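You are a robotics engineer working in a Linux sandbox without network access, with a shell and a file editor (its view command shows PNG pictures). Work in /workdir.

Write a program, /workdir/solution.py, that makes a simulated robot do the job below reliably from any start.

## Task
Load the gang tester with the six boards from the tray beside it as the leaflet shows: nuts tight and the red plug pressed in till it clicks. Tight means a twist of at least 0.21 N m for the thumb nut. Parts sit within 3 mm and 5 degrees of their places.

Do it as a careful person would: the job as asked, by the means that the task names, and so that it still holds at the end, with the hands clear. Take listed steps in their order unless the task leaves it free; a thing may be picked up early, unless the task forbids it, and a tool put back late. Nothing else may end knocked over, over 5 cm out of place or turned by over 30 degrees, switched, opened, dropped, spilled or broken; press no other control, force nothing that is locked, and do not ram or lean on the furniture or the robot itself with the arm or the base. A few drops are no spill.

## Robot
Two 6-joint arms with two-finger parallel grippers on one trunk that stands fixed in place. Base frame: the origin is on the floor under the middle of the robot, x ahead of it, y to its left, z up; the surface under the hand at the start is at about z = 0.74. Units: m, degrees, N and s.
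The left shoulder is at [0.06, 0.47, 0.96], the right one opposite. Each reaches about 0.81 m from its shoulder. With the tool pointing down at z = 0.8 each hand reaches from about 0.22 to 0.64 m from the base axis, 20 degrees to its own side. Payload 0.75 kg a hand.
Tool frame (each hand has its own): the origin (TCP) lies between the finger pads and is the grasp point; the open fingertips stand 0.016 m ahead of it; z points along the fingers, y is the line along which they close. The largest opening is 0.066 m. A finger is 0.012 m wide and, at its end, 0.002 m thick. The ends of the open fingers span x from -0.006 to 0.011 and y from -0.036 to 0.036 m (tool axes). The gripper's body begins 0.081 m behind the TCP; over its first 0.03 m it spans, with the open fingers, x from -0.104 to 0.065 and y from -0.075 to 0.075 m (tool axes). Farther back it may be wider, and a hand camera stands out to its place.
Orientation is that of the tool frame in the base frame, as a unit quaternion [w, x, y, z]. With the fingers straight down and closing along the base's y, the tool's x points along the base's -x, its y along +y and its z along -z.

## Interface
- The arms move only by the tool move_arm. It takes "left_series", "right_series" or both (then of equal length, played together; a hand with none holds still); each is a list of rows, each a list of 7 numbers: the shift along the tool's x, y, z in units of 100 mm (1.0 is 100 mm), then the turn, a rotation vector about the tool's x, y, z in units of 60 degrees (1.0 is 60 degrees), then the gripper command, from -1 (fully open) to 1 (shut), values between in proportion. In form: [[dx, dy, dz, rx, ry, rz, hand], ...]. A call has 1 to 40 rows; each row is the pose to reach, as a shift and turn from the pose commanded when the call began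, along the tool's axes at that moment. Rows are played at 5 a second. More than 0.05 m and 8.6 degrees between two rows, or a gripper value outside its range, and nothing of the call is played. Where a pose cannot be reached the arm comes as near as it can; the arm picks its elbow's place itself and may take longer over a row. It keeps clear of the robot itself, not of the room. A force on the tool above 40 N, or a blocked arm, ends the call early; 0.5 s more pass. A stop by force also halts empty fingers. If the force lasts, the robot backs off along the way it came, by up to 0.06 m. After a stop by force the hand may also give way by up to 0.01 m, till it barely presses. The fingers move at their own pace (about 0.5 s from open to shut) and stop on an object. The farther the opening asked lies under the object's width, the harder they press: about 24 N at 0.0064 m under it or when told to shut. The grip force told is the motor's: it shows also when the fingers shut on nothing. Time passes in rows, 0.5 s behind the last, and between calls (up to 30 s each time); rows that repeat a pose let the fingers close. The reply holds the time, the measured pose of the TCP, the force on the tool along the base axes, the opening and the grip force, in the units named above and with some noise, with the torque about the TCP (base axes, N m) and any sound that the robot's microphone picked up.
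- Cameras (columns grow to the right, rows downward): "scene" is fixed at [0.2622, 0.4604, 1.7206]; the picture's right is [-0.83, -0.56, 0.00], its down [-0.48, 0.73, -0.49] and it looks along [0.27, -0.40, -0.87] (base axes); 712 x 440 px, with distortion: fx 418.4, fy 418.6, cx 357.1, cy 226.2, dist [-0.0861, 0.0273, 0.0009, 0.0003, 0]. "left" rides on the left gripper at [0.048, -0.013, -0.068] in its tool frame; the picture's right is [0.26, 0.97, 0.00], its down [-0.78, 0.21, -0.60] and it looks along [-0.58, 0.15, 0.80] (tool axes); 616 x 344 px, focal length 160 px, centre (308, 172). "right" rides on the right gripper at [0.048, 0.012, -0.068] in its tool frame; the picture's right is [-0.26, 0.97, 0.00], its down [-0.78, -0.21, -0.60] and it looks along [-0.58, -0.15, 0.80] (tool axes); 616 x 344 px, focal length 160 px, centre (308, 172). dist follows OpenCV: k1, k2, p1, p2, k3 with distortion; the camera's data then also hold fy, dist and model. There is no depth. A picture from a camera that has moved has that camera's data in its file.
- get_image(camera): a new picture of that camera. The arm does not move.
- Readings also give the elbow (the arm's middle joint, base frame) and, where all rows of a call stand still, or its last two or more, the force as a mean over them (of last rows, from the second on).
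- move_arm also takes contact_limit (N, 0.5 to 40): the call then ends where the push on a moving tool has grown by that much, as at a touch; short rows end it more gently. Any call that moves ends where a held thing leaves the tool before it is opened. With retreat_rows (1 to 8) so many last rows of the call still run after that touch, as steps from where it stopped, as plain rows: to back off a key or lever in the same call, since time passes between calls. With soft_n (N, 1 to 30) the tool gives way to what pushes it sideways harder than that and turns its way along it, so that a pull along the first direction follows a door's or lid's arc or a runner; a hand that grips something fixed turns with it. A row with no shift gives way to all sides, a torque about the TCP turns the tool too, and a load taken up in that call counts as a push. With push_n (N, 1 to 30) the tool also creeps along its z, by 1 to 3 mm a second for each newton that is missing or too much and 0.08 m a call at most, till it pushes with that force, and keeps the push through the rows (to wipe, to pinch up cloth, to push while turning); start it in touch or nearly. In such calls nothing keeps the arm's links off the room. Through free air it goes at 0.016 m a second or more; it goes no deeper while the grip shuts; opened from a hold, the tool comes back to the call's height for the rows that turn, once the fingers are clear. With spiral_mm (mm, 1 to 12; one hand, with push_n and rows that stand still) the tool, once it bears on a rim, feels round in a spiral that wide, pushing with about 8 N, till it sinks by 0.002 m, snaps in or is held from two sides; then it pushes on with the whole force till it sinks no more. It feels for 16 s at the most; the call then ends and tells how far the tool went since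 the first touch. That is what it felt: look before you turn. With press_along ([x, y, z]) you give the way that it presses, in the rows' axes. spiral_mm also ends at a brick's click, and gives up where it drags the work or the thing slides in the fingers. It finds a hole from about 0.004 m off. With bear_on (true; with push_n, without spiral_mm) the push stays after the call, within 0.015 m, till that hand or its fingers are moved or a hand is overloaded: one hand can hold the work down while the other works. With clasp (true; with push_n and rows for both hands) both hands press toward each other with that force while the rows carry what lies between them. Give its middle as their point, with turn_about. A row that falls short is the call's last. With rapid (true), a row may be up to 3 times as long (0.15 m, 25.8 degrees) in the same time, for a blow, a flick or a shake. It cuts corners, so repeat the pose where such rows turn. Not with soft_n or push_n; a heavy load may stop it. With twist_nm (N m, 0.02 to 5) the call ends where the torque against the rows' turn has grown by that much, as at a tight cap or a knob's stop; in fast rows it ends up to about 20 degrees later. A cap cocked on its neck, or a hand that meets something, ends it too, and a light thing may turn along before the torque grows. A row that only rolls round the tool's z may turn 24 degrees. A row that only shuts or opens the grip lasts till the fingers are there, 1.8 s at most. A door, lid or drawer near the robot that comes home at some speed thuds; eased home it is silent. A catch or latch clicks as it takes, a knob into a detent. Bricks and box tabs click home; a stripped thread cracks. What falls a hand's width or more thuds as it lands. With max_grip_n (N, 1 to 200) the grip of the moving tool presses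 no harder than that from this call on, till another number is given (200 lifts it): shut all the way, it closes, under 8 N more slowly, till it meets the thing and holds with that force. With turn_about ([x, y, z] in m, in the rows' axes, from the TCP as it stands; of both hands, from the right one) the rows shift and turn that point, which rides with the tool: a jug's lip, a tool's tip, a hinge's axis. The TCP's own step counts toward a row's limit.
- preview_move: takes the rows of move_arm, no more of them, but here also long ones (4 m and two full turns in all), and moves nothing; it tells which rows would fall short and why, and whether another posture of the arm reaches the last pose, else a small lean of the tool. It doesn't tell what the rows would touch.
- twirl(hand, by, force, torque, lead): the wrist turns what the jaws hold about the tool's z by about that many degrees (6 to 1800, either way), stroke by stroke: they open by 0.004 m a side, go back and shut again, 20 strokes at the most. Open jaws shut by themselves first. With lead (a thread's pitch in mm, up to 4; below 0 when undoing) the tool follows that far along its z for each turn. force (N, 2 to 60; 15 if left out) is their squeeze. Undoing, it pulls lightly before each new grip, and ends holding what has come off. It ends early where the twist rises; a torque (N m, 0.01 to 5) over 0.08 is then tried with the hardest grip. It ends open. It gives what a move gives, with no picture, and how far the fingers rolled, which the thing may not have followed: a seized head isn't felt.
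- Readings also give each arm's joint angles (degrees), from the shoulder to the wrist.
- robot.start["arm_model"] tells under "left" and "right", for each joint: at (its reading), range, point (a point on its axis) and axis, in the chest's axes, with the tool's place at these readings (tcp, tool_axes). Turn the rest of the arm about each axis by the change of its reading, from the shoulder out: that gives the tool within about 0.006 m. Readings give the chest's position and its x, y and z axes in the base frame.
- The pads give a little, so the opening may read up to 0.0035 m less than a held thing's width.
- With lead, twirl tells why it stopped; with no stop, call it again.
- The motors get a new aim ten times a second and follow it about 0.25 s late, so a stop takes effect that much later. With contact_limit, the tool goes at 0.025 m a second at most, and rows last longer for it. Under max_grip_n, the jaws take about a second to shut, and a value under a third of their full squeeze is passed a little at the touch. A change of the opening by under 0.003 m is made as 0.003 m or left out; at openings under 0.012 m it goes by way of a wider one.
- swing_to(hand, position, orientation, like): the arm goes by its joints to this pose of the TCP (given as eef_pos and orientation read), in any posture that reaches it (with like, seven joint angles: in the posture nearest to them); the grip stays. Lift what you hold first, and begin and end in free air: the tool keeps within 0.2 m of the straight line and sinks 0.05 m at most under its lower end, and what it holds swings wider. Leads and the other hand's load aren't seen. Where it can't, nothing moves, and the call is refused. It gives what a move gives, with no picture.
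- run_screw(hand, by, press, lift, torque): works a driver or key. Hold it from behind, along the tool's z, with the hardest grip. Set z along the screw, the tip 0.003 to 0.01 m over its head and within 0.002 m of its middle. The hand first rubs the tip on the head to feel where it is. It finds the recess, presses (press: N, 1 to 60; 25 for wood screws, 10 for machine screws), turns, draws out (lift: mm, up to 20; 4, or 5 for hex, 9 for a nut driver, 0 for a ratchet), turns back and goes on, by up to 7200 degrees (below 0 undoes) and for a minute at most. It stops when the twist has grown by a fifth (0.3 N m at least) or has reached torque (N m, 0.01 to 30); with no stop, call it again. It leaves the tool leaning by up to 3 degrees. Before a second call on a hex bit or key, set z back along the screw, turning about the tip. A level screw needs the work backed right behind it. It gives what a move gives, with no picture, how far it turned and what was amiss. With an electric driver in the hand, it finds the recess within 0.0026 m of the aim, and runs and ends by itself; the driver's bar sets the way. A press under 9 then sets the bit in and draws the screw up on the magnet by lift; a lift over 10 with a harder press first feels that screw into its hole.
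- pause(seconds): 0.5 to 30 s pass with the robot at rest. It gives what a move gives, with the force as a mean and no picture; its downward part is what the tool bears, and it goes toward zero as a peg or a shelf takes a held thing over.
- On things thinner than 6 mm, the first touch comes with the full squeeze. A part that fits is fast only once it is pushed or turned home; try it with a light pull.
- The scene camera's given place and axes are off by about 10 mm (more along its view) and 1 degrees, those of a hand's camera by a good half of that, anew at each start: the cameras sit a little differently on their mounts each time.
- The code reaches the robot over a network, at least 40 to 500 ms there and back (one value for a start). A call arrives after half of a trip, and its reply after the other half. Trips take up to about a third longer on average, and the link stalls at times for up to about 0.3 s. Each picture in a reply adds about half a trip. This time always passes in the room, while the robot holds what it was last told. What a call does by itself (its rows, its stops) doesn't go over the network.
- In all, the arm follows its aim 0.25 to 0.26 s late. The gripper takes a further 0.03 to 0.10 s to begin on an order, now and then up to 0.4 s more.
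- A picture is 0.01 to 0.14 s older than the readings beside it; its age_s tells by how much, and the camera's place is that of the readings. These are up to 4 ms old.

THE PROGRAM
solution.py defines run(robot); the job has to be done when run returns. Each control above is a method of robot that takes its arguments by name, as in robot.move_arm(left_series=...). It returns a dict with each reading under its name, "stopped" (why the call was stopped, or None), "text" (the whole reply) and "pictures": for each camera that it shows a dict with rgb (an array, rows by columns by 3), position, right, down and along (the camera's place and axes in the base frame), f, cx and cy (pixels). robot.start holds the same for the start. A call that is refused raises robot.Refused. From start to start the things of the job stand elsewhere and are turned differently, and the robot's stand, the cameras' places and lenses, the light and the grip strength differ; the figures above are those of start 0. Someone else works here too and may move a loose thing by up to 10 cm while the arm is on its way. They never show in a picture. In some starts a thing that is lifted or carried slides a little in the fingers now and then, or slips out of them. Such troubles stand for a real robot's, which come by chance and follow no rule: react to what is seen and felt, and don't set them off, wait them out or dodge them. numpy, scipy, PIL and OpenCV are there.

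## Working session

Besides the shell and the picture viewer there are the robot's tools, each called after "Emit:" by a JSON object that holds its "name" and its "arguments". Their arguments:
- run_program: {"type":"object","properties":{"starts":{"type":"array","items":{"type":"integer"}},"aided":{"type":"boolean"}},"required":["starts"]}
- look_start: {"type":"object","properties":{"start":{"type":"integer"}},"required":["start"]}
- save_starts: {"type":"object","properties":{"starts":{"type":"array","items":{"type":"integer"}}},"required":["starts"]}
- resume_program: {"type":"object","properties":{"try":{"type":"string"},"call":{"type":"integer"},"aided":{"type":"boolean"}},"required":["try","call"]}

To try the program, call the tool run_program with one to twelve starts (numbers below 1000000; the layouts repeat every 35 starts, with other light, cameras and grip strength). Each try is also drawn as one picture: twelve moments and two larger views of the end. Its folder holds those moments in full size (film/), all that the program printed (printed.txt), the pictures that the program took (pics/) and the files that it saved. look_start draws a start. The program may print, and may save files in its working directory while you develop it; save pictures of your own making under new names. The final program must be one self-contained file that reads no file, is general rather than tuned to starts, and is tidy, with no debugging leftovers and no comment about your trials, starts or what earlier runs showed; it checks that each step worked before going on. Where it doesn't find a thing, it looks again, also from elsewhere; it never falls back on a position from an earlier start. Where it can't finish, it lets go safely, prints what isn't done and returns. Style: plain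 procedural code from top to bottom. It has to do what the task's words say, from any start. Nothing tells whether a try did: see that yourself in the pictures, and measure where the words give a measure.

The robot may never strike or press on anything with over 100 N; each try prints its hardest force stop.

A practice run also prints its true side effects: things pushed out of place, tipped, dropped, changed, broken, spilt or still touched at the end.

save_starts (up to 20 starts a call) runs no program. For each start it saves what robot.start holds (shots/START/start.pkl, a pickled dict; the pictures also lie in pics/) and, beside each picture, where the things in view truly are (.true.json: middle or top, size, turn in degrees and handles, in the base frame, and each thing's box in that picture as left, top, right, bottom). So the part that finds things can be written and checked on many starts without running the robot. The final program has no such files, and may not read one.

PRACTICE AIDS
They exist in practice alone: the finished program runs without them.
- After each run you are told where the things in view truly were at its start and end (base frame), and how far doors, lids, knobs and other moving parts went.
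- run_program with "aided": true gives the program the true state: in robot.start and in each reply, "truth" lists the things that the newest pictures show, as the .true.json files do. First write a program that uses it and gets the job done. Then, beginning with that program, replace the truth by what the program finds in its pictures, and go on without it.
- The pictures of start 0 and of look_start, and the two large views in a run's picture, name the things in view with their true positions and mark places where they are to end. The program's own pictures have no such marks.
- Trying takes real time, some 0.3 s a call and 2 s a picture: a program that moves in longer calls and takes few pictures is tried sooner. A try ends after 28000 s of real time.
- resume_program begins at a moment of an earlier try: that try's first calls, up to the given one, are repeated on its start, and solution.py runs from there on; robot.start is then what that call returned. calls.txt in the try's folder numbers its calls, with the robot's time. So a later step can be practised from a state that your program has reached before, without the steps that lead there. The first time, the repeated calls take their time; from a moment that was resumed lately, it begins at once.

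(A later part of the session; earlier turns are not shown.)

```bash
cd /workdir; cat src/p8.py src/p8n.py
```

```text
# ---------------------------------------------------------------- looking about

# Where a hand looks from (base frame, for the right hand): x, y, z, yaw, pitch, roll.
LOOKOUTS = [(0.47, -0.12, 1.0, 20, 35, 170), (0.36, 0.0, 0.92, 25, 28, 170), (0.50, -0.08, 0.93, 30, 10, 0),
            (0.56, -0.33, 0.97, 5, 35, 185), (0.44, -0.36, 0.98, 5, 25, 185)]
REST = (0.36, -0.40, 1.0, 0, 15, 190)


def connect(robot, name, side):
    arm = Record(robot=robot, name=name, side=side, grip=-1.0, load=None, held=None, heard='',
                 base=None, error=np.zeros(len(ERROR)), doubt=np.diag(ERROR ** 2),
                 seen_at=np.zeros(6), balance=np.ones(3, np.float32))
    note(arm, robot.start)
    anchor(arm)
    return arm


def posture(arm, x, y, z, yaw, pitch, roll):
    return inverse(arm.side, tool_pose([x, arm.side * y, z], arm.side * yaw, pitch, arm.side * roll))


def parked(arm):
    return np.abs(arm.q - posture(arm, *REST)).max() < 5


def park(arm, things):
    if not parked(arm):
        travel(arm, things, posture(arm, *REST))


def look(arm, things):
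    view = snap(arm)
    load = [(BODY[arm.load.kind], locate(arm) @ arm.held)] if arm.load else []
    view.placed = learn(arm, view, placed(things) + load)
    view.hand = fingers(locate(arm), arm.gap)
    return view


def look_from(arms, arm, things, q):
    park(arms[arm is arms[0]], things)
    arm.grip = -1.0
    travel(arm, things, q)
    return look(arm, things)


def update_all(things, view):
    for kind in LOOKS:
        update(things, view, kind)


def calibrate(arm):
    """Look the table over, to learn where the camera sits on the hand and how the arm errs. Gives the pictures."""
    views = []
    for lookout in LOOKOUTS:
        play(arm, [posture(arm, *lookout)])
        views.append(snap(arm))
    play(arm, [posture(arm, *REST)])
    arm.eye = max((find_fingers(view) for view in views), key=lambda f: f[0])[1]
    if not find_tester(arm, views) or not any([learn(arm, view) for view in views]):
        raise Trouble('the tester is not in sight')
    for view in views:
        T = locate(arm, view.q)
        view.pose, view.hand = T @ arm.eye, fingers(T, view.gap)
    return views


def survey(arms, things):
    """Pictures from where the hand is, and then from one place after another, never quite the same."""
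    arms = sorted(arms, key=parked)
    yield look(arms[0], things)
    for arm, lookout in product(arms, LOOKOUTS):
        change = np.random.uniform([-0.03, -0.03, 0, -10, 0, 0], [0.02, 0.03, 0.02, 10, 5, 0])
        with suppress(Trouble):
            yield look_from(arms, arm, things, posture(arm, *lookout + change))


def viewpoints(arms, things, thing):
    """Up to three places from which a hand sees a thing closely: from above, and from sides that lie well apart."""
    p, size = apply(thing.pose, middle(thing.kind)[:3, 3]), LOOKS[thing.kind].size
    rim, options, chosen = p + [(x, y, size / 2) for x, y in circle(0, 0, size, 6)], [], []
    yaws = np.arange(0, 360, 30) + np.random.uniform(0, 30)
    for arm, yaw, pitch, roll in product(arms, yaws, (8, 25, 42, 58), (0, 180)):
        for back in (0, 0.025, 0.05):
            T = tool_pose(p, yaw, pitch, roll) @ frame([-0.025, 0, -0.045 - 1.5 * size - back])
            cost, eye = stance(arm, T, 0.02), Record(pose=T @ arm.eye, f=1, centre=0)
            if cost < 5 and clearance([(PALM, T)] + fingers(T, 0.066), obstacles(things), 0.013) > 0.012:
                sight = apply(inv(eye.pose), rim)
                depth = cast(eye, obstacles(things, thing), pixel(eye, sight))[0]
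                hidden = np.mean(depth < np.linalg.norm(sight, axis=1) - 0.01)
                options.append(Record(cost=cost / 20 + hidden + 2 * back + parked(arm) / 2,
                                      arm=arm, q=joints(arm, T), way=unit(eye.pose[:3, 3] - p)))
                break
    while options and len(chosen) < 3:
        merit = [min([np.linalg.norm(o.way - c.way) for c in chosen], default=o.way[2]) - o.cost for o in options]
        best = options[np.argmax(merit)]
        chosen, options = chosen + [best], [o for o in options if np.linalg.norm(o.way - best.way) > 0.3]
    return sorted(chosen, key=lambda o: (parked(o.arm), o.arm.name))


def examine(arms, things, thing):
    """Look at a thing from close by to learn how it lies, and forget it if it is not there."""
    views = []
    for place in viewpoints(arms, things, thing):
        with suppress(Trouble):
            views.append(look_from(arms, place.arm, things, place.q))
    pose = identify(views, thing.kind, thing.pose, obstacles(things, thing)) if views else None
    thing.pose, thing.state, thing.sure = pose, 'fallen', True
    things[:] = [t for t in things if t.pose is not None]


def accounted_for(things, kind):
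    return not lost(things, kind) and all(thing.sure for thing in loose(things, kind))


def take_stock(arms, things, kind):
    """Look about and examine what shows, till no thing of a kind is missing or in doubt."""
    tried = []
    for view in survey(arms, things):
        update_all(things, view)
        for thing in [t for t in loose(things, kind) if not t.sure]:
            examine(arms, things, thing)
        if lost(things, kind):
            compare(view, kind, obstacles(things) + view.hand)
            for p in [p for p in odd_blobs(view, kind) if all(np.linalg.norm(p - q) > 0.025 for q in tried)][:2]:
                if lost(things, kind):
                    tried.append(p)
                    things.append(new_thing(kind, frame(p) @ inv(middle(kind)), 'fallen'))
                    examine(arms, things, things[-1])
        if not lost(things, kind):
            return


def check_seats(arms, things):
    """Look at the tester from above. An uppermost thing that no longer shows in its seat is loose again."""
    done = [t for t in things if t.state == 'set']
    tops = [t for t in done if t.kind in ('board', 'head', 'bar')
            and not any(apart(t.pose, o.pose) < 0.04 and o.pose[2, 3] > t.pose[2, 3] for o in done)]
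    for view, thing in product(islice(survey(arms, things), 2 if tops else 0), tops):
        if view.placed and unit(view.pose[:3, 3] - thing.pose[:3, 3])[2] > 0.65:
            scene = FIXED + view.hand + placed(things, thing)
            found = fit(view, BODY[thing.kind], thing.pose, scene, [0.001] * 3 + [1] * 3, (3, 2))
            if found.count > 120 and found.share < 0.45:
                thing.state, thing.sure = 'loose', False
    return all(thing.state == 'set' for thing in tops)


# ---------------------------------------------------------------- taking up and setting down

PRESS, CATCH = 6, 0.005


def fit_load(arm, view, scene):
    """Fit the load to a picture: as it was held, unless a slide fits clearly better, the more so in a flat view."""
    body, T = BODY[arm.load.kind], locate(arm)
    slips = [T @ frame([0.002 * x, 0, 0.002 * z], ry(5 * a)) @ arm.held
             for x, z, a in product(range(-6, 7), range(-6, 7), range(-3, 4))]
    starts = [T @ arm.held, slips[search(view, body, T @ arm.held, scene, slips).argmax()]]
    pinched = np.abs(arm.held[1, :3])
    sigma = np.r_[0.004 - 0.0033 * pinched, 0.7 + 5.3 * pinched]
    kept = fit(view, body, starts[0], scene, np.minimum(sigma, [0.0007] * 3 + [0.7] * 3), (3, 2, 2))
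    slid = best_fit(fit(view, body, S, scene, sigma, (3, 2, 2)) for S in starts)
    flatness = max(0, 0.45 - abs(unit(apply(inv(kept.pose), view.pose[:3, 3]))[2]))
    return kept if slid.share < kept.share + 20 / (kept.count + 100) - 0.04 + flatness / 2 else slid


def check_load(arm, things):
    """Measure how the load sits in the fingers, and give its pose."""
    view = look(arm, things)
    found = fit_load(arm, view, FIXED + view.hand + placed(things))
    if found.share > 0.55 and found.count > 40:
        arm.held = inv(locate(arm)) @ found.pose
    return locate(arm) @ arm.held


def clear_off(arm, things):
    """Open the hand and lift it clear. What it held counts as missing."""
    if arm.load:
        arm.load.merit, arm.load = 0, None
    things[:] = [t for t in things if t.merit > 0]
    if arm.grip == 1:
        set_fingers(arm, opening(arm.gap))
    play(arm, upward(arm, arm.q, max(0.01, 0.15 - locate(arm)[2, 3])))
    set_fingers(arm, 0.066)


def sighted(things, view, thing, expected):
    """The thing's pose as this picture shows it, turned as expected."""
    if thing.state == 'fallen':
        follow(things, view, thing)
    if thing.view is not view:
        thing.merit = 0
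        raise Trouble(f'a {thing.kind} is not where it was')
    seen = min(alike(thing.kind, resting(thing.pose)), key=lambda T: np.abs(between(expected, T)[3:]).max())
    seen = seen @ frame(R=rz(-between(expected, seen)[5])) if thing.kind == 'nut' else seen
    if apart(seen, expected) > 0.015 or np.abs(between(expected, seen)[3:]).max() > 10:
        raise Trouble(f'a {thing.kind} has moved')
    return seen


def reach(arm, things, grip):
    """Bring the fingers to just above their place at a thing, steering by the pictures. Gives the thing's pose."""
    thing = grip.thing
    arm.grip = 1 - opening(grip.width) / 0.033
    travel(arm, things, within_reach(arm, raised(grip.source @ grip.G, 0.04)))
    thing.merit = 1
    view = look(arm, things)
    update_all(things, view)
    source = sighted(things, view, thing, grip.source)
    if crowding(grip.width - 0.003, raised(source @ grip.G, TOUCH), obstacles(things, thing)) == np.inf:
        raise Trouble(f'no room to take a {thing.kind}')
    slide(arm, raised(source @ grip.G, 0.015))
    view = look(arm, things)
    update(things, view, thing.kind)
    return sighted(things, view, thing, source)


def drag(arm, things, move):
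    """Draw a thing along under the fingertips."""
    T = raised(reach(arm, things, move) @ move.G, -TOUCH)
    slide(arm, T, 0.006, True)
    play(arm, [arm.goal] + straight(arm, T, frame(move.shift) @ T), 0.006, True, PRESS)
    move.thing.pose, move.thing.merit = frame(move.shift) @ move.thing.pose, 1
    ease(arm)
    play(arm, upward(arm, arm.q, 0.02), 0.012)
    clear_off(arm, things)


def pick(arm, things, grip):
    thing, source = grip.thing, reach(arm, things, grip)
    goal = raised(source @ grip.G, -0.0033 * (thing.kind == 'board'))
    slide(arm, goal, 0.006)
    miss = (goal - locate(arm))[:3, 3]
    if np.linalg.norm(miss * [1, 1, 0.7]) > 0.0035:
        slide(arm, frame(miss / 2) @ goal, 0.006)
    if (locate(arm) - goal)[2, 3] > 0.006:
        raise Trouble(f'the fingers do not get down beside a {thing.kind}')
    ease(arm)
    set_fingers(arm, 0)
    if not -0.005 < arm.gap - grip.width < 0.002:
        raise Trouble(f'the fingers missed a {thing.kind}')
    arm.load, arm.held, thing.state = thing, inv(grip.G), 'held'
    arm.held[[0, 2], 3] = (inv(locate(arm)) @ source)[[0, 2], 3]
    play(arm, upward(arm, arm.q, 0.03), 0.012)
    check_load(arm, things)


def standing_off(kind, P, target):
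    """How far the highest corner of a thing stands above its place."""
    corners = BODY[kind].corners * [1, 1, 0]
    return (apply(P, corners) - apply(target, corners))[:, 2].max()


def seated(kind, P, target, extra=0):
    return (standing_off(kind, P, target) < GRASP[kind].play + extra and apart(P, target) < 0.002 + extra
            and np.abs(between(target, P)[3:]).max() < 11)


def settle(arm, things, target):
    """Press the load lightly onto its place, steer it by the pictures and work it about till it drops in."""
    kind, shift = arm.load.kind, np.zeros(2)
    entry = height = GRASP[kind].entry
    for turn in range(7):
        depth = max(0, height - 0.002)
        ring = circle(*shift, min(0.001 + 0.0004 * turn, 0.003 if height else 0.0015), 8) if turn else []
        goals = [target @ frame([x, y, depth]) @ inv(arm.held) for x, y in [shift] + ring + [shift]]
        down = straight(arm, locate(arm, arm.goal), goals[0])
        about = [within_reach(arm, T) for T in goals[1:]]
        play(arm, down + about, 0.004, True, [0] * len(down) + [PRESS] * len(about))
        P = check_load(arm, things)
        if seated(kind, P, target):
            return True
        off = between(target, P)
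        if off[2] > entry + 0.008:
            raise Trouble(f'something is in the way of a {kind}')
        shift, height = np.clip(shift - 0.6 * off[:2], -0.005, 0.005), off[2] if off[2] > entry - 0.003 else 0
    return False


def press_home(arm):
    """Push the load straight down, harder and harder, till it clicks."""
    q = joints(arm, raised(locate(arm), -0.002))
    for push in range(9, 36, 3):
        if arm.force[2] < 32 and not clicked(arm):
            play(arm, [q], 0.004, True, push)
    return clicked(arm)


def clicked(arm):
    return 'snap' in arm.heard or 'click' in arm.heard


def approach(arm, things, target):
    """Bring the load to just above its place."""
    height = GRASP[arm.load.kind].entry + HOVER
    travel(arm, things, within_reach(arm, raised(target @ inv(arm.held), height + 0.02), 30))
    check_load(arm, things)
    slide(arm, raised(target @ inv(arm.held), height))
    check_load(arm, things)


def inspect(view, thing, things, target):
    """Fit a thing where it was let go. If its standing over the target fits the picture as well, that holds."""
    body, scene = BODY[thing.kind], FIXED + view.hand + placed(things, thing)
    free = fit(view, body, thing.pose, scene, [0.01] * 3 + [5] * 3)
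    over = fit(view, body, target, scene, [0.001, 0.001, 0.0013, 0.5, 0.5, 3])
    return over if over.share > free.share - 0.04 else free


def release(arm, things, target):
    """Let go, back off, and see where the thing has come to lie. If it doesn't show, it counts as missing."""
    thing = arm.load
    thing.pose, thing.state, thing.merit, arm.load = locate(arm) @ arm.held, 'loose', 1, None
    ease(arm)
    set_fingers(arm, opening(arm.gap))
    play(arm, upward(arm, arm.q, 0.03), 0.012)
    found = inspect(look(arm, things), thing, things, target)
    thing.pose = found.pose
    if found.share < 0.55:
        thing.merit = 0
        raise Trouble(f'a {thing.kind} does not show where it was let go')


def set_down(arm, things, target):
    approach(arm, things, target)
    slide(arm, raised(target @ inv(arm.held), -0.003), 0.006, True)
    if target[2, 2] > UPRIGHT:
        return release(arm, things, target)
    ease(arm)
    clear_off(arm, things)


def fit_in(arm, things, target):
    """Seat the load and let it go. The plug first rests on its catch and is then pressed home."""
    kind, arm.heard = arm.load.kind, ''
    rest = raised(target, CATCH * (kind == 'plug'))
    for _ in range(3):
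        approach(arm, things, rest)
        T = raised(target @ inv(arm.held), 0.005)
        if crowding(arm.gap - 0.003, T, obstacles(things)) == np.inf or joints(arm, T)[2] < 25:
            raise Trouble(f'a {kind} has slid too far in the fingers')
        if settle(arm, things, rest) and (kind != 'plug' or press_home(arm)):
            return release(arm, things, target)
    raise Trouble(f'a {kind} does not go in')


# ---------------------------------------------------------------- turning a nut

TURNING, LEAD, TWIST = raised(grip_pose('nut', 0, 0, 42, 0), 0.0015), 0.00125, 0.3


def stroke(arm, centre):
    """The headings, clockwise, over which the hand can turn a nut."""
    outward = centre - apply(arm.base, shoulder(arm.side))
    headings = np.degrees(np.arctan2(outward[1], outward[0])) + np.arange(60, -61, -2)
    return [a for a in headings if joints(arm, frame(centre, rz(a)) @ TURNING)[2] > 41]


def facing(arm):
    return heading(locate(arm) @ inv(TURNING))


def swing(arm, centre, last, **options):
    """Turn the hand about the upright through a point, on to a heading."""
    first = facing(arm)
    headings = np.linspace(first, last, int(abs(last - first) / 7.5) + 2)
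    play(arm, [joints(arm, frame(centre, rz(a)) @ TURNING) for a in headings], touching=True, **options)


def turn_nut(arm, nut, first, last):
    """Grip a nut, turn it, let go and go back. Tells whether its twist ended the stroke."""
    width, centre, stalled = GRASP['nut'].ways[0][2], nut.pose[:3, 3], False
    set_fingers(arm, 0)
    if abs(arm.gap - width) > 0.003:
        raise Trouble('the fingers missed a nut')
    try:
        swing(arm, centre, last, push=3 * (centre[2] > BAR_TOP + 0.006), twist_nm=TWIST)
    except Trouble as trouble:
        stalled = 'torque' in str(trouble)
        if not stalled:
            raise
    nut.pose = frame([*centre[:2], max(BAR_TOP, centre[2] - LEAD * (first - facing(arm)) / 360)])
    set_fingers(arm, opening(width))
    anchor(arm)
    swing(arm, nut.pose[:3, 3], first)
    return stalled


def gauge(arm, things, nut):
    """Measure how high a nut stands on its stud."""
    view = look(arm, things)
    scene, sigma = FIXED + view.hand + placed(things, nut), [0.0005, 0.0005, 0.004, 0.1, 0.1, 0.1]
    found = best_fit(fit(view, BODY['nut'], raised(nut.pose, h), scene, sigma) for h in (-0.003, 0, 0.003))
    if found.share > 0.47:
        nut.pose = frame([*nut.pose[:2, 3], found.pose[2, 3]])


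def tighten(arm, things, nut):
    """Run a nut down stroke by stroke. It is tight once it is down on the bar and its twist has ended three strokes."""
    headings, stalled, stalls = stroke(arm, nut.pose[:3, 3]), False, 0
    start, arm.grip = frame(nut.pose[:3, 3], rz(headings[0])) @ TURNING, 1 - opening(GRASP['nut'].ways[0][2]) / 0.033
    travel(arm, things, within_reach(arm, raised(start, 0.025)))
    look(arm, things)
    slide(arm, start)
    for count in range(40):
        if stalled or count % 6 == 0:
            gauge(arm, things, nut)
        stalls += stalled and nut.pose[2, 3] < BAR_TOP + 0.0012
        if stalls == 3:
            break
        stalled = turn_nut(arm, nut, headings[0], headings[-1])
    play(arm, upward(arm, arm.q, 0.03), 0.012)
    return stalls == 3
```

```bash
cd /workdir; cat src/p9.py src/p6.py
```

```text
# ---------------------------------------------------------------- the job

def recover(arm, things):
    """Get the hand empty and clear after a step that didn't work."""
    for attempt in range(4):
        try:
            if not arm.load or arm.gap < 0.006 or attempt > 1:
                return clear_off(arm, things)
            play(arm, upward(arm, arm.q, 0.02), 0.012)
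            return set_down(arm, things, laying(arm, things))
        except Trouble as trouble:
            print(trouble)


def carry_out(arms, things, move, seat):
    """Make one move. After anything but a plain carry that went well, the thing is in doubt."""
    arm, thing = move.arm, move.thing
    try:
        park(arms[arm is arms[0]], things)
        if move.width < 0:
            drag(arm, things, move)
        else:
            pick(arm, things, move)
            target = laying(arm, things) if move.target is None else move.target
            (fit_in if apart(target, seat) < 0.01 else set_down)(arm, things, target)
        thing.sure = move.target is not None
    except Trouble as trouble:
        print(trouble)
        recover(arm, things)
        thing.sure = False


def occupants(arms, things, kind, seat):
    """The loose things that have been seen to sit in a seat, with their true poses. The plug must have clicked."""
    pairs = product(loose(things, kind), alike(kind, seat))
    if kind == 'plug':
        return [(thing, seat) for thing, T in pairs if any(map(clicked, arms)) and apart(thing.pose, T) < 0.008]
    return [(thing, T) for thing, T in pairs if seated(kind, thing.pose, T, 0.0006)]


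def fasten(arms, things, nut):
    """Tighten a nut with the arm that has the longer stroke there."""
    other, arm = sorted(arms, key=lambda a: len(stroke(a, nut.pose[:3, 3])))
    for _ in range(3):
        try:
            park(other, things)
            if tighten(arm, things, nut):
                return
        except Trouble as trouble:
            print(trouble)
            recover(arm, things)
    raise Trouble('a nut does not get tight')


def install(arms, things, kind, seat):
    """Work on a seat till it is filled, or till an earlier one turns out to have been upset."""
    patience = 24
    while patience > 0:
        if not accounted_for(things, kind):
            take_stock(arms, things, kind)
            if not check_seats(arms, things):
                return
        if not occupants(arms, things, kind, seat):
            move = plan(arms, things, kind, alike(kind, seat))
            patience -= 1 if move else 6
            if move:
                carry_out(arms, things, move, seat)
            else:
                things[:] = [t for t in things if t.kind != kind or t.state == 'set']
        for thing, pose in occupants(arms, things, kind, seat):
            thing.pose = pose
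            if kind == 'nut':
                fasten(arms, things, thing)
            thing.state = 'set'
            return
    raise Trouble(f'no {kind} could be seated')


def vacant(things):
    return [(kind, seat) for kind, seat in seats()
            if not any(t.kind == kind and t.state == 'set' and apart(t.pose, seat) < 0.005 for t in things)]


def prepare(robot):
    left, right = arms = [connect(robot, 'left', -1), connect(robot, 'right', 1)]
    play(left, [posture(left, *REST)])
    views = calibrate(right) + calibrate(left)
    leaflet = best_fit(map(find_leaflet, views[::len(LOOKOUTS)])).pose
    stand = nudge(right.error[18:24]) @ right.base
    things = [new_thing('leaflet', leaflet, 'fixed'), new_thing('stand', stand, 'fixed')]
    for view, kind in product(views, LOOKS):
        update(things, view, kind, thorough=True)
    for view in survey(arms, things) if any(lost(things, kind) for kind in LOOKS) else ():
        update_all(things, view)
        if not any(lost(things, kind) for kind in LOOKS):
            break
    for thing in things:
        thing.sure = True
    return arms, things


def run(robot):
    arms, things = [], []
    try:
        arms, things = prepare(robot)
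        for _ in range(2 * len(seats())):
            kind, seat = vacant(things)[0]
            install(arms, things, kind, seat)
            if not vacant(things):
                break
            if vacant(things)[0][0] != kind:
                check_seats(arms, things)
    except (Trouble, robot.Refused) as trouble:
        print(trouble)
    for arm in arms:
        with suppress(Trouble, robot.Refused):
            if arm.load:
                recover(arm, things)
            arm.grip = -1.0
            park(arm, things)
    for kind, seat in vacant(things):
        print(f'not done: the {kind} at x = {seat[0, 3]:.3f}, y = {seat[1, 3]:.3f} of the tester')
    if not vacant(things):
        print('done: boards, heads and bars seated, nuts tight, plug clicked in')


# ---------------------------------------------------------------- moving an arm

LOWEST, HIGHEST = np.array([-100, -60, 20, -120, 12, -171]), np.array([100, 71, 165, 120, 122, 171])
STIFFNESS = np.array([4.6, 4.6, 13.6, 1.5, 2.7, 1.5])
NOTICEABLE = np.array([0.03, 0.06, 0.1, 0.15, 0.15, 0.15])


class Trouble(Exception):
    """A step that didn't work."""


def lag(side, q, sense, push=0):
    """How far the joints trail their command: by gravity, by friction against their last move, by a push down."""
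    upper, fore, hand, twist, tilt = levers(side, q)
    sag = [0, 0.891 * upper + 0.963 * fore + 0.118 * hand - 0.3, 0.159 + 0.254 * fore + 0.046 * hand,
           0.374 * twist, 0.206 * tilt, 0]
    outer = FOREARM * fore + HAND * hand
    give = np.array([0, UPPER * upper + outer, outer, HAND * twist, HAND * tilt, 0]) / STIFFNESS
    return sag - push * give - sense * [0.05, 0.288 + 0.41 * upper + 0.27 * fore, 0.33, 0.13, 0.155, 0.146]


def note(arm, reply):
    turn = Rotation.from_quat(np.roll(reply[arm.name + '_orientation'], -1))
    arm.q = inverse(arm.side, frame(reply[arm.name + '_eef_pos'], turn.as_matrix()))
    arm.gap, arm.force = reply[arm.name + '_finger_gap'], np.array(reply[arm.name + '_ft_force'])
    arm.heard += str(reply.get('heard') or '')


def anchor(arm):
    """Command the arm to just where it is, so that it presses on nothing and its command is known."""
    arm.goal, arm.sense = arm.q, np.zeros(6)
    q = arm.q - lag(arm.side, arm.q, arm.sense)
    arm.aim = forward(arm.side, q)
    turn = np.roll(Rotation.from_matrix(arm.aim[:3, :3]).as_quat(), 1)
    with suppress(arm.robot.Refused):
        note(arm, arm.robot.swing_to(hand=arm.name, position=arm.aim[:3, 3].tolist(), orientation=turn.tolist(),
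                                     like=np.insert(q, 2, 0).tolist()))


def send(arm, aims, **options):
    """Have the arm take these poses. A stop or a refusal is a trouble."""
    for start in range(0, len(aims), 40):
        some = aims[start:start + 40]
        rows = [[*(between(arm.aim, aim) / [0.1, 0.1, 0.1, 60, 60, 60]).tolist(), arm.grip] for aim in some]
        try:
            reply = arm.robot.move_arm(**{arm.name + '_series': rows}, **options)
        except arm.robot.Refused as refusal:
            anchor(arm)
            raise Trouble(refusal)
        note(arm, reply)
        arm.aim = some[-1]
        if reply['stopped'] or 'out of reach' in reply['text']:
            anchor(arm)
        if reply['stopped']:
            raise Trouble(reply['stopped'])


def play(arm, path, step=0.035, touching=False, push=0, **options):
    """Lead the joints along a path with their lag made up for, in rows of about the given length.

    Where the hand is touching, its command stays as it is, and it may push down with so many newtons.
    """
    aims, aim = [arm.aim], arm.aim
    for q, load in zip(path, np.broadcast_to(push, len(path))):
        arm.sense = np.where(np.abs(q - arm.goal) > NOTICEABLE, np.sign(q - arm.goal), arm.sense)
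        for p in np.linspace(arm.goal, q, int(np.abs(q - arm.goal).max() / max(0.2, 12 * step)) + 2):
            before, aim = aim, forward(arm.side, p - lag(arm.side, p, arm.sense, load))
            d = between(aims[-1], aim)
            if before is not aims[-1] and (np.linalg.norm(d[:3]) > step or np.linalg.norm(d[3:]) > min(8, 300 * step)):
                aims.append(before)
        arm.goal = q
    send(arm, aims[1:] + [aim, aim], **options)
    if not touching:
        arm.goal = arm.q


def within_reach(arm, T, elbow=LOWEST[2] + 2):
    """The joints for a pose; where that would stretch the elbow too far, the hand leans outward."""
    for _ in range(50):
        q = joints(arm, T)
        if q[2] > elbow:
            break
        outward = T[:3, 3] - apply(arm.base, shoulder(arm.side))
        T = frame(T[:3, 3], Rotation.from_rotvec(0.006 * unit(np.cross(T[:3, 2], outward))).as_matrix() @ T[:3, :3])
    return q


def straight(arm, A, B, elbow=LOWEST[2] + 2):
    d = between(A, B)
    count = int(max(np.linalg.norm(d[:3]) / 0.015, np.linalg.norm(d[3:]) / 8)) + 1
    return [within_reach(arm, A @ nudge(d * (k + 1) / count), elbow) for k in range(count)]


def upward(arm, q, height):
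    """The way straight up from a posture, without stretching the arm much farther."""
    A = locate(arm, q)
    return [q] + straight(arm, A, raised(A, height), np.clip(q[2] - 1, LOWEST[2] + 2, 40))


def slide(arm, T, step=0.012, touching=False):
    play(arm, straight(arm, locate(arm, arm.goal), T), step, touching)


def ease(arm):
    """Take any push off the hand."""
    arm.goal, arm.sense = arm.q, np.zeros(6)
    play(arm, [arm.q])


def set_fingers(arm, gap):
    """Open to a gap, or shut with 0, while the arm holds still."""
    arm.grip = float(np.clip(1 - gap / 0.033, -1, 1))
    send(arm, [arm.aim] * 2)


def hand_bodies(arm, T):
    return [(PALM, T)] + fingers(T, arm.gap) + ([(BODY[arm.load.kind], T @ arm.held)] if arm.load else [])


def obstacles(things, without=None):
    return FIXED + placed(things, without)


def travel(arm, things, q):
    """Go to a posture: up, across and down, no higher than it takes to clear everything."""
    anchor(arm)
    start, end, scene = locate(arm)[2, 3], locate(arm, q)[2, 3], obstacles(things)
    best = Record(room=-1)
    for height in np.arange(max(start, end), 0.32, 0.02).tolist() or [end]:
        rise, fall = upward(arm, arm.q, height - start), upward(arm, q, height - end)[::-1]
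        room, turn = 0.02, np.abs((rise[-1] - fall[0]) * [1, 1, 1, 0.3, 0.3, 0.2]).max()
        for p in np.linspace(rise[-1], fall[0], int(turn / 1.2) + 3):
            room = clearance(hand_bodies(arm, locate(arm, p)), scene, room) if room > best.room else room
        if room > best.room:
            best = Record(room=room, path=rise + fall)
        if room > 0.0199:
            break
    if best.room < 0.003:
        raise Trouble('no free way for the arm')
    play(arm, best.path)
```

```bash
cd /workdir; cat src/p5.py src/p5f.py
```

```text
# ---------------------------------------------------------------- finding things

# For each kind: the turn after which it looks the same, its patch's size, the edge samples that must show.
LOOKS = dict(board=Record(turn=360, size=0.02, least=200),
             head=Record(turn=360, size=0.014, least=180),
             bar=Record(turn=180, size=0.016, least=180),
             nut=Record(turn=10, size=0.009, least=70),
             plug=Record(turn=180, size=0.009, least=60))
NUMBER = dict(board=6, head=6, bar=3, nut=3, plug=1)
LYING = [(0.01, 0.01, 0.002), (0.4, 0.4, 10)]
UPRIGHT = np.cos(np.radians(4))
IN_TRAY, ON_TABLE = 0.036, dict(board=0.0035, head=0, bar=0, nut=0, plug=0)


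def new_thing(kind, pose, state, merit=1):
    """A thing is fixed, loose, fallen, held or set. Its merit tells how well it was seen, and is 0 once it is gone."""
    return Record(kind=kind, pose=pose, state=state, merit=merit, view=None, sure=False)


def placed(things, without=None):
    return [(BODY[t.kind], t.pose) for t in things if t is not without and t.state != 'held']


def apart(A, B):
    return np.linalg.norm(A[:2, 3] - B[:2, 3])


def level(T):
    return frame(T[:3, 3], rz(heading(T)))


def resting(T):
    return level(T) if T[2, 2] > UPRIGHT else T


def lowest(kind, T):
    return apply(T, BODY[kind].corners)[:, 2].min()


def leeway(T):
    """How far a thing that stays on its level may be off this pose, along its own axes."""
    return np.sqrt(np.square(LYING) @ np.square(T[:3, :3])).ravel()


def coloured(kind, rgb):
    r, g, b = np.moveaxis(rgb, -1, 0)
    return dict(board=(g > 1.1 * b) & (g > 1.04 * r) & (g > 110) & (r > 0.75 * g),
                head=(r > 1.08 * g) & (g > 0.55 * r) & (g > 1.1 * b),
                bar=(b > 1.3 * g) & (b > 2 * r),
                nut=(g < 105) & (r > 0.75 * g) & (r < 1.03 * g) & (b > 0.88 * g) & (b < 1.2 * g),
                plug=(r > 1.25 * g) & (r - g > 3.5 * (g - b)))[kind]


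def patches(view, kind, floor, scene):
    """Points on a level where the picture has a patch of a thing's colour and size that the scene doesn't explain."""
    step, top = LOOKS[kind].size / 4, 0.8 * BODY[kind].corners[:, 2].max()
    grid = np.stack(np.meshgrid(np.arange(-0.35, 0.26, step), np.arange(-0.62, 0.58, step), [floor + top]), -1)[:, :, 0]
    p = apply(inv(view.pose), grid)
    uv = pixel(view, p)
    match = coloured(kind, sample(view.rgb, uv)) & inside(view, uv) & (p[..., 2] > 0.02)
    if match.any():
        match[match] = cast(view, scene, uv[match])[0] > np.linalg.norm(p[match], axis=1) + 0.001
    match = match.astype(np.float32)
    merit = cv2.GaussianBlur(match, (0, 0), 4) - cv2.GaussianBlur(match, (0, 0), 9)
    peak = (merit >= cv2.dilate(merit, np.ones((9, 9)))) & (merit > 0.09)
    return (grid[peak] - [0, 0, top])[np.argsort(-merit[peak])[:10]]


def slid_to_fit(view, kind, T, scene, along, across):
    """The merit and the pose of the best of some shifts and small turns of a thing on its level."""
    step = LOOKS[kind].size / 5
    moves = [frame([x * step, y * step, 0], rz(a))
             for x, y, a in product(range(-along, along + 1), range(-across, across + 1), (-5, 0, 5))]
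    poses = level(T) @ moves @ inv(level(T)) @ T
    merit = search(view, BODY[kind], T, scene, poses, 1.3)
    return merit.max(), poses[merit.argmax()]


def recognise(view, kind, T, scene):
    """The best fit of a thing near a pose, however it is turned about the upright."""
    looks, ranges = LOOKS[kind], dict(bar=(11, 4), plug=(8, 8)).get(kind, (4, 4))
    tries = [slid_to_fit(view, kind, frame(T[:3, 3], rz(yaw)), scene, *ranges) for yaw in range(0, looks.turn, 15)]
    tries = sorted(tries, key=lambda t: -t[0])[:4]
    return best_fit((fit(view, BODY[kind], S, scene, leeway(S), (3, 2, 2)) for _, S in tries), looks.least)


def convincing(kind, found):
    return found.share > 0.68 and found.count >= LOOKS[kind].least


def refit(view, thing, scene):
    """The best fit of a thing near its known pose; an upright head is tried both ways round."""
    starts = [thing.pose] + [thing.pose @ frame(R=rz(180))] * (thing.kind == 'head' and thing.state == 'loose')
    starts += [slid_to_fit(view, thing.kind, T, scene, 4, 4)[1] for T in starts]
    return best_fit((fit(view, BODY[thing.kind], T, scene, leeway(T)) for T in starts), LOOKS[thing.kind].least)


def loose(things, kind):
    return [t for t in things if t.kind == kind and t.state in ('loose', 'fallen')]


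def lost(things, kind):
    return sum(t.kind == kind and t.merit > 0 for t in things) < NUMBER[kind]


def update(things, view, kind, thorough=False):
    """Bring the upright things of a kind up to date from a picture: refit the known, drop the gone, add the missing.

    A head, a nut or a plug looks much the same when it is overturned, so one picture never makes them sure.
    """
    size, least = LOOKS[kind].size, LOOKS[kind].least
    known = [t for t in loose(things, kind) if t.state == 'loose']
    rest = FIXED + view.hand + placed(t for t in things if t.kind != kind or t.state != 'loose')
    fits = [refit(view, thing, rest + placed(known, thing)) for thing in known]
    for thing, found in zip(known, fits):
        if found.count >= least and found.share < 0.5:
            thing.merit = 0
    taken = [f.pose for f in fits if f.share > 0.8]
    explained = rest + [(BODY[kind], T) for T in taken]
    floors = [ON_TABLE[kind]] + [IN_TRAY] * (kind == 'board') if thorough or lost(things, kind) else []
    for p in [p for floor in floors for p in patches(view, kind, floor, explained)]:
        if not any(apart(T, frame(p)) < size for T in taken) and depth_in(p[None], TESTER, size) == size:
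            neighbours = placed(t for t in known if apart(t.pose, frame(p)) > 2 * size)
            fits.append(recognise(view, kind, frame(p), rest + neighbours))
            taken += [fits[-1].pose] * int(fits[-1].share > 0.85)
    for found in sorted((f for f in fits if convincing(kind, f)), key=lambda f: -f.share * min(f.count, 2 * least)):
        sight = unit(found.pose[:3, 3] - view.pose[:3, 3])
        near = [t for t in loose(things, kind)
                if beyond(BODY[kind], apply(inv(t.pose), [found.pose[:3, 3]])) < 0.6 * size
                or np.linalg.norm(np.cross(t.pose[:3, 3] - view.pose[:3, 3], sight)) < size]
        if not near:
            near.append(new_thing(kind, found.pose, 'loose', merit=0))
            things += near
        merit = found.share ** 3 * found.count / np.linalg.norm(found.pose[:3, 3] - view.pose[:3, 3])
        if near[0].state == 'loose' and near[0].view is not view and merit > 0.4 * near[0].merit:
            near[0].pose, near[0].merit, near[0].view = found.pose, merit, view
            near[0].sure |= found.share > 0.82 and kind in ('board', 'bar')
    things[:] = [t for t in things if t.merit > 0]
    if kind == 'board':
        update_tray(things, view)


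def update_tray(things, view):
    """Put the tray where its pockets hold the boards that lie at its height, and its rim fits the picture."""
    boards = [t for t in loose(things, 'board') if abs(t.pose[2, 3] - IN_TRAY) < 0.008 and t.state == 'loose']
    fresh = sorted((t for t in boards if t.view is view), key=lambda t: -t.merit)[:2]
    if fresh:
        before = [t.pose for t in things if t.kind == 'tray']
        poses = [raised(level(t.pose), -IN_TRAY) @ inv(pocket) for t, pocket in product(fresh, POCKETS)] + before
        merit = [sum(apart(P @ pocket, t.pose) < 0.01 for pocket, t in product(POCKETS, boards))
                 + search(view, BODY['tray'], P, FIXED + view.hand, [P], 2.5)[0]
                 + 0.2 * any(apart(P, B) < 0.01 for B in before) for P in poses]
        things[:] = [t for t in things if t.kind != 'tray']
        things.append(new_thing('tray', poses[np.argmax(merit)], 'fixed'))


def find_leaflet(view):
    """The pose of the leaflet that stands behind the tester."""
    body, scene, T = BODY['leaflet'], FIXED + view.hand, frame([0.18, 0, 0])
    poses = [frame([x, y, 0], rz(a))
             for x, y, a in product(np.arange(0.12, 0.3, 0.005), np.arange(-0.2, 0.2, 0.008), range(-14, 15, 2))]
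    T = poses[search(view, body, T, scene, poses, 2.5).argmax()]
    return fit(view, body, T, scene, [0.01, 0.01, 0.0002, 0.1, 0.1, 3])


def astray(thing, things):
    """Whether a thing is not stored upright: a board in a pocket of the tray, the others on the table."""
    pockets = [t.pose @ pocket for t in things if t.kind == 'tray' for pocket in POCKETS]
    stored = any(apart(P, thing.pose) < 0.008 for P in pockets) if thing.kind == 'board' else thing.pose[2, 3] < 0.012
    return thing.pose[2, 2] < UPRIGHT or not stored


# ---------------------------------------------------------------- finding things that have fallen

FACES = {kind: [np.eye(3)] + others for kind, others in dict(
    board=[rx(180)], head=[rx(180), rx(90), rx(-90), ry(90), ry(-90)], bar=[rx(90)],
    nut=[rx(180), rx(90)], plug=[rx(180), rx(90), ry(90)]).items()}


def surface(kind):
    """Points spread evenly over a thing, about its middle, with their outward normals, tints and area."""
    body, step, parts = BODY[kind], LOOKS[kind].size / 3, []
    grid = lattice(*(np.arange(a - step / 2 + 1e-4, b + step, step) for a, b in zip(*body.bounds)))
    for planes, colour in zip(body.planes, body.colour):
        for plane in np.unique(planes, axis=0):
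            height = grid @ plane[:3] + plane[3]
            p = (grid - np.outer(height, plane[:3]))[np.abs(height) < step / 2]
            heights = np.einsum('sfk,nk->nsf', body.planes[..., :3], p + 1e-5 * plane[:3]) + body.planes[..., 3]
            p = p[(heights.max(2).min(1) > 0) & ((p @ planes[:, :3].T + planes[:, 3]).max(1, initial=-1) < 1e-6)]
            parts.append(np.c_[p, np.tile([*plane[:3], kind == 'board' and colour[1] < 100], (len(p), 1))])
    parts = np.vstack(parts).astype(np.float32)
    return Record(point=parts[:, :3] - np.mean(body.bounds, 0).astype(np.float32), normal=parts[:, 3:6],
                  tint=parts[:, 6] > 0, area=step ** 2)


SURFACE = {kind: surface(kind) for kind in LOOKS}


def middle(kind):
    return frame(np.mean(BODY[kind].bounds, 0))


def compare(view, kind, scene):
    """Map a picture at half size, for each tint of a thing.

    1 where the tint shows and the scene doesn't account for it, -1 where the scene shows, 0 where there is no telling.
    """
    rgb = cv2.pyrDown(view.rgb)
    uv = 2 * np.indices(rgb.shape[1::-1]).T.reshape(-1, 2)
    depth, owner, _, colour = (a.reshape(*rgb.shape[:2], *a.shape[1:]) for a in cast(view, scene, uv))
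    light = rgb.mean(2) / (colour.mean(2) + 1)
    unknown = np.array([body is BODY['leaflet'] or body is BODY['stand'] for body, _ in scene] + [True])[owner]
    bare, maps = unknown | (np.linalg.norm(unit(rgb) - unit(colour), axis=2) < 0.11), []
    for tint in (kind, 'nut' if kind == 'board' else kind):
        expected = unknown | coloured(tint, colour) | coloured(tint, colour * light[..., None]) & (light > 0.5)
        maps.append(np.where(coloured(tint, rgb), ~expected, -1.0 * bare))
    view.odd, view.depth = np.dstack(maps).astype(np.float32), depth.astype(np.float32)


def odd_blobs(view, kind):
    """Where patches lie that are about as wide and large as a thing, the likeliest first."""
    odd, blobs = ((view.odd.max(2) > 0) & (view.depth < 0.45)).astype(np.uint8), []
    contours, _ = cv2.findContours(odd, cv2.RETR_EXTERNAL, cv2.CHAIN_APPROX_SIMPLE)
    odd = cv2.medianBlur(cv2.drawContours(odd, contours, -1, 1, cv2.FILLED), 3)
    width, (count, label) = cv2.distanceTransform(odd, cv2.DIST_L2, 5), cv2.connectedComponents(odd)
    for patch in (label == k for k in range(1, count)):
        far = np.median(view.depth[patch]) - 0.01
        scale = 2 * far / view.f / LOOKS[kind].size
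        merit = min(1, (width[patch].max() - 0.5) * scale) - max(0, np.log(patch.sum() * scale ** 2 / 25))
        uv = 2 * np.average(np.argwhere(patch), 0, width[patch])[::-1]
        blobs.append((merit, apply(view.pose, far * rays(view, [uv])[0])))
    return [p for merit, p in sorted(blobs, key=lambda blob: -blob[0]) if merit > 0.4]


def cover(views, kind, poses):
    """For poses of a thing's middle: the area that the pictures bear out less that which they deny, and all of it."""
    skin, agreed, shown = SURFACE[kind], 0, 0
    for view in views:
        to_camera = (inv(view.pose) @ poses).astype(np.float32)
        p = apply(to_camera, skin.point)
        uv, far = pixel(view, p) / 2, np.sqrt(np.einsum('pnk,pnk->pn', p, p))
        frontal = np.maximum(-np.einsum('pnk,pnk->pn', skin.normal @ to_camera[:, :3, :3].swapaxes(1, 2), p), 0)
        weight = frontal / far ** 3 * (far < sample(view.depth, uv) + 0.004) * inside(view, 2 * uv) * skin.area
        odd = sample(view.odd, uv)
        agreed, shown = agreed + (weight * np.where(skin.tint, odd[..., 1], odd[..., 0])).sum(1), shown + weight.sum(1)
    return agreed, shown


def relief(scene, p):
    """The scene's heights round a point, in steps of 2 mm, once with their edges pared off and once widened."""
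    above = Record(pose=frame([p[0] - 0.1, p[1] + 0.1, 8], rx(180)), f=4000, centre=0)
    depth = cast(above, scene, np.indices((100, 100)).T.reshape(-1, 2))[0]
    height, kernel = np.maximum(8 - depth, 0).reshape(100, 100).astype(np.float32), np.ones((3, 3))
    return Record(corner=above.pose[:2, 3], height=np.dstack([cv2.erode(height, kernel), cv2.dilate(height, kernel)]))


def lower(ground, kind, poses):
    """Bring poses of a thing's middle to rest on the ground. Gives how far each is from having support all round."""
    p = apply(poses.astype(np.float32), SURFACE[kind].point)
    sunk = sample(ground.height, (p[..., :2] - ground.corner) * [500, -500]) - p[..., 2:]
    lift = np.clip(0, *sunk.max(1).T)
    poses[:, 2, 3] += lift
    outward = (p[..., :2] - poses[:, None, :2, 3]) @ np.transpose(circle(0, 0, 1, 6))
    support = outward - 6 * np.maximum(lift[:, None] - sunk[..., 1], 0)[..., None]
    return np.maximum(-support.max(1).min(1), 0)


def jostle(views, ground, kind, poses):
    """The best pose of a thing's middle that shrinking random steps find from groups of poses; firm and flat counts."""
    size, full = LOOKS[kind].size, cover(views, kind, poses[:, 0])[1].mean() + 1e-9
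    for keep, step in zip((6, 5, 4, 3, 3, 2, 2, 2, 1, 1), (1, 1, 0.8, 0.6, 0.5, 0.4, 0.3, 0.2, 0.1, 0)):
        tries = poses.reshape(-1, 4, 4)
        merit = -lower(ground, kind, tries) / (2 * size) - 0.15 * np.arccos(np.abs(tries[:, 2, :3]).max(1).clip(0, 1))
        merit = (merit + cover(views, kind, tries)[0] / full).reshape(len(poses), -1)
        best = np.argsort(-merit.max(1))[:keep]
        poses = np.repeat(poses[best, merit[best].argmax(1)][:, None], 30, 1)
        steps = np.random.normal(size=(keep, 30, 6)) * np.linspace(0, 1.3 * step, 30)[:, None]
        steps[:, ::2, 2:5] = 0
        turns = Rotation.from_rotvec(13 * steps[..., 3:].reshape(-1, 3), degrees=True).as_matrix()
        poses[..., :3, 3] += 0.5 * size * steps[..., :3]
        poses[..., :3, :3] = turns.reshape(keep, 30, 3, 3) @ poses[..., :3, :3]
    return poses[0, 0]


def leaning(spread):
    return Rotation.from_rotvec([*np.random.normal(0, spread, 2), 0], degrees=True).as_matrix()


def any_pose(views, kind, p, scene):
    """The likeliest poses of a thing near a point, one for each side that it may lie on and each quarter turn."""
    grid = p + lattice(*[np.arange(-0.045, 0.046, 0.003)] * 3)
    glow, size = np.exp(-((grid - p) ** 2).sum(1) / 0.06 ** 2), LOOKS[kind].size
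    for view in views:
        blur = size * view.f / 2 / np.linalg.norm(p - view.pose[:3, 3])
        soft = cv2.GaussianBlur(np.maximum(view.odd.max(2), 0), (0, 0), blur)
        glow *= 0.1 + sample(soft, pixel(view, apply(inv(view.pose), grid)) / 2)
    centre, poses = grid[glow.argmax()], []
    ground = relief(scene, centre)
    for face, quarter in product(FACES[kind], range(0, 360, 90)):
        tries = [[frame(np.random.normal(centre, size / 4), leaning(lean) @ rz(yaw + k) @ face) for k in range(30)]
                 for yaw, lean in product(range(quarter, quarter + 90, 30), (0, 20))]
        poses.append(jostle(views, ground, kind, np.array(tries)))
    return [T @ inv(middle(kind)) for T in poses]


def agreement(views, kind, T):
    agreed, shown = cover(views, kind, (T @ middle(kind))[None])
    return agreed[0] / (shown[0] + 1e-9)


def polish(views, kind, T, scene):
    """A pose drawn toward the edges in several pictures, and the share of them that was found."""
    fits = [fit(view, BODY[kind], T, scene + view.hand, [0.002] * 3 + [3] * 3, (4, 2)) for view in views]
    change = np.average([between(T, f.pose) for f in fits], 0, [f.share ** 3 * f.count + 1e-9 for f in fits])
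    return T @ nudge(change), np.average([f.share for f in fits], 0, [f.count + 1 for f in fits])


def identify(views, kind, near, scene):
    """How a thing lies that several pictures show near a pose, or None if they show no such thing."""
    for view in views:
        compare(view, kind, scene + view.hand)
    poses = [near] + any_pose(views, kind, apply(near, middle(kind)[:3, 3]), scene)
    for keep in (5, 2, 1):
        tries = [polish(views, kind, T, scene) for T in poses]
        agreed, shown = cover(views, kind, np.array([T for T, _ in tries]) @ middle(kind))
        merit = [share for _, share in tries] + agreed / (shown[agreed.argmax()] + 1e-9) / 2
        poses = [tries[k][0] for k in np.argsort(-merit)[:keep]]
    return poses[0] if merit.max() > 0.75 and agreed[merit.argmax()] > 0 else None


def follow(things, view, thing):
    """Bring a fallen thing up to date from a close picture, if that shows it."""
    scene = FIXED + view.hand + placed(things, thing)
    compare(view, thing.kind, scene)
    found, before = refit(view, thing, scene), agreement([view], thing.kind, thing.pose)
    after = agreement([view], thing.kind, found.pose)
    if found.share > 0.7 or found.share > 0.45 and after > max(0, before - 0.1):
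        thing.pose, thing.view = found.pose, view
    elif before > 0.1:
        thing.view = view
```

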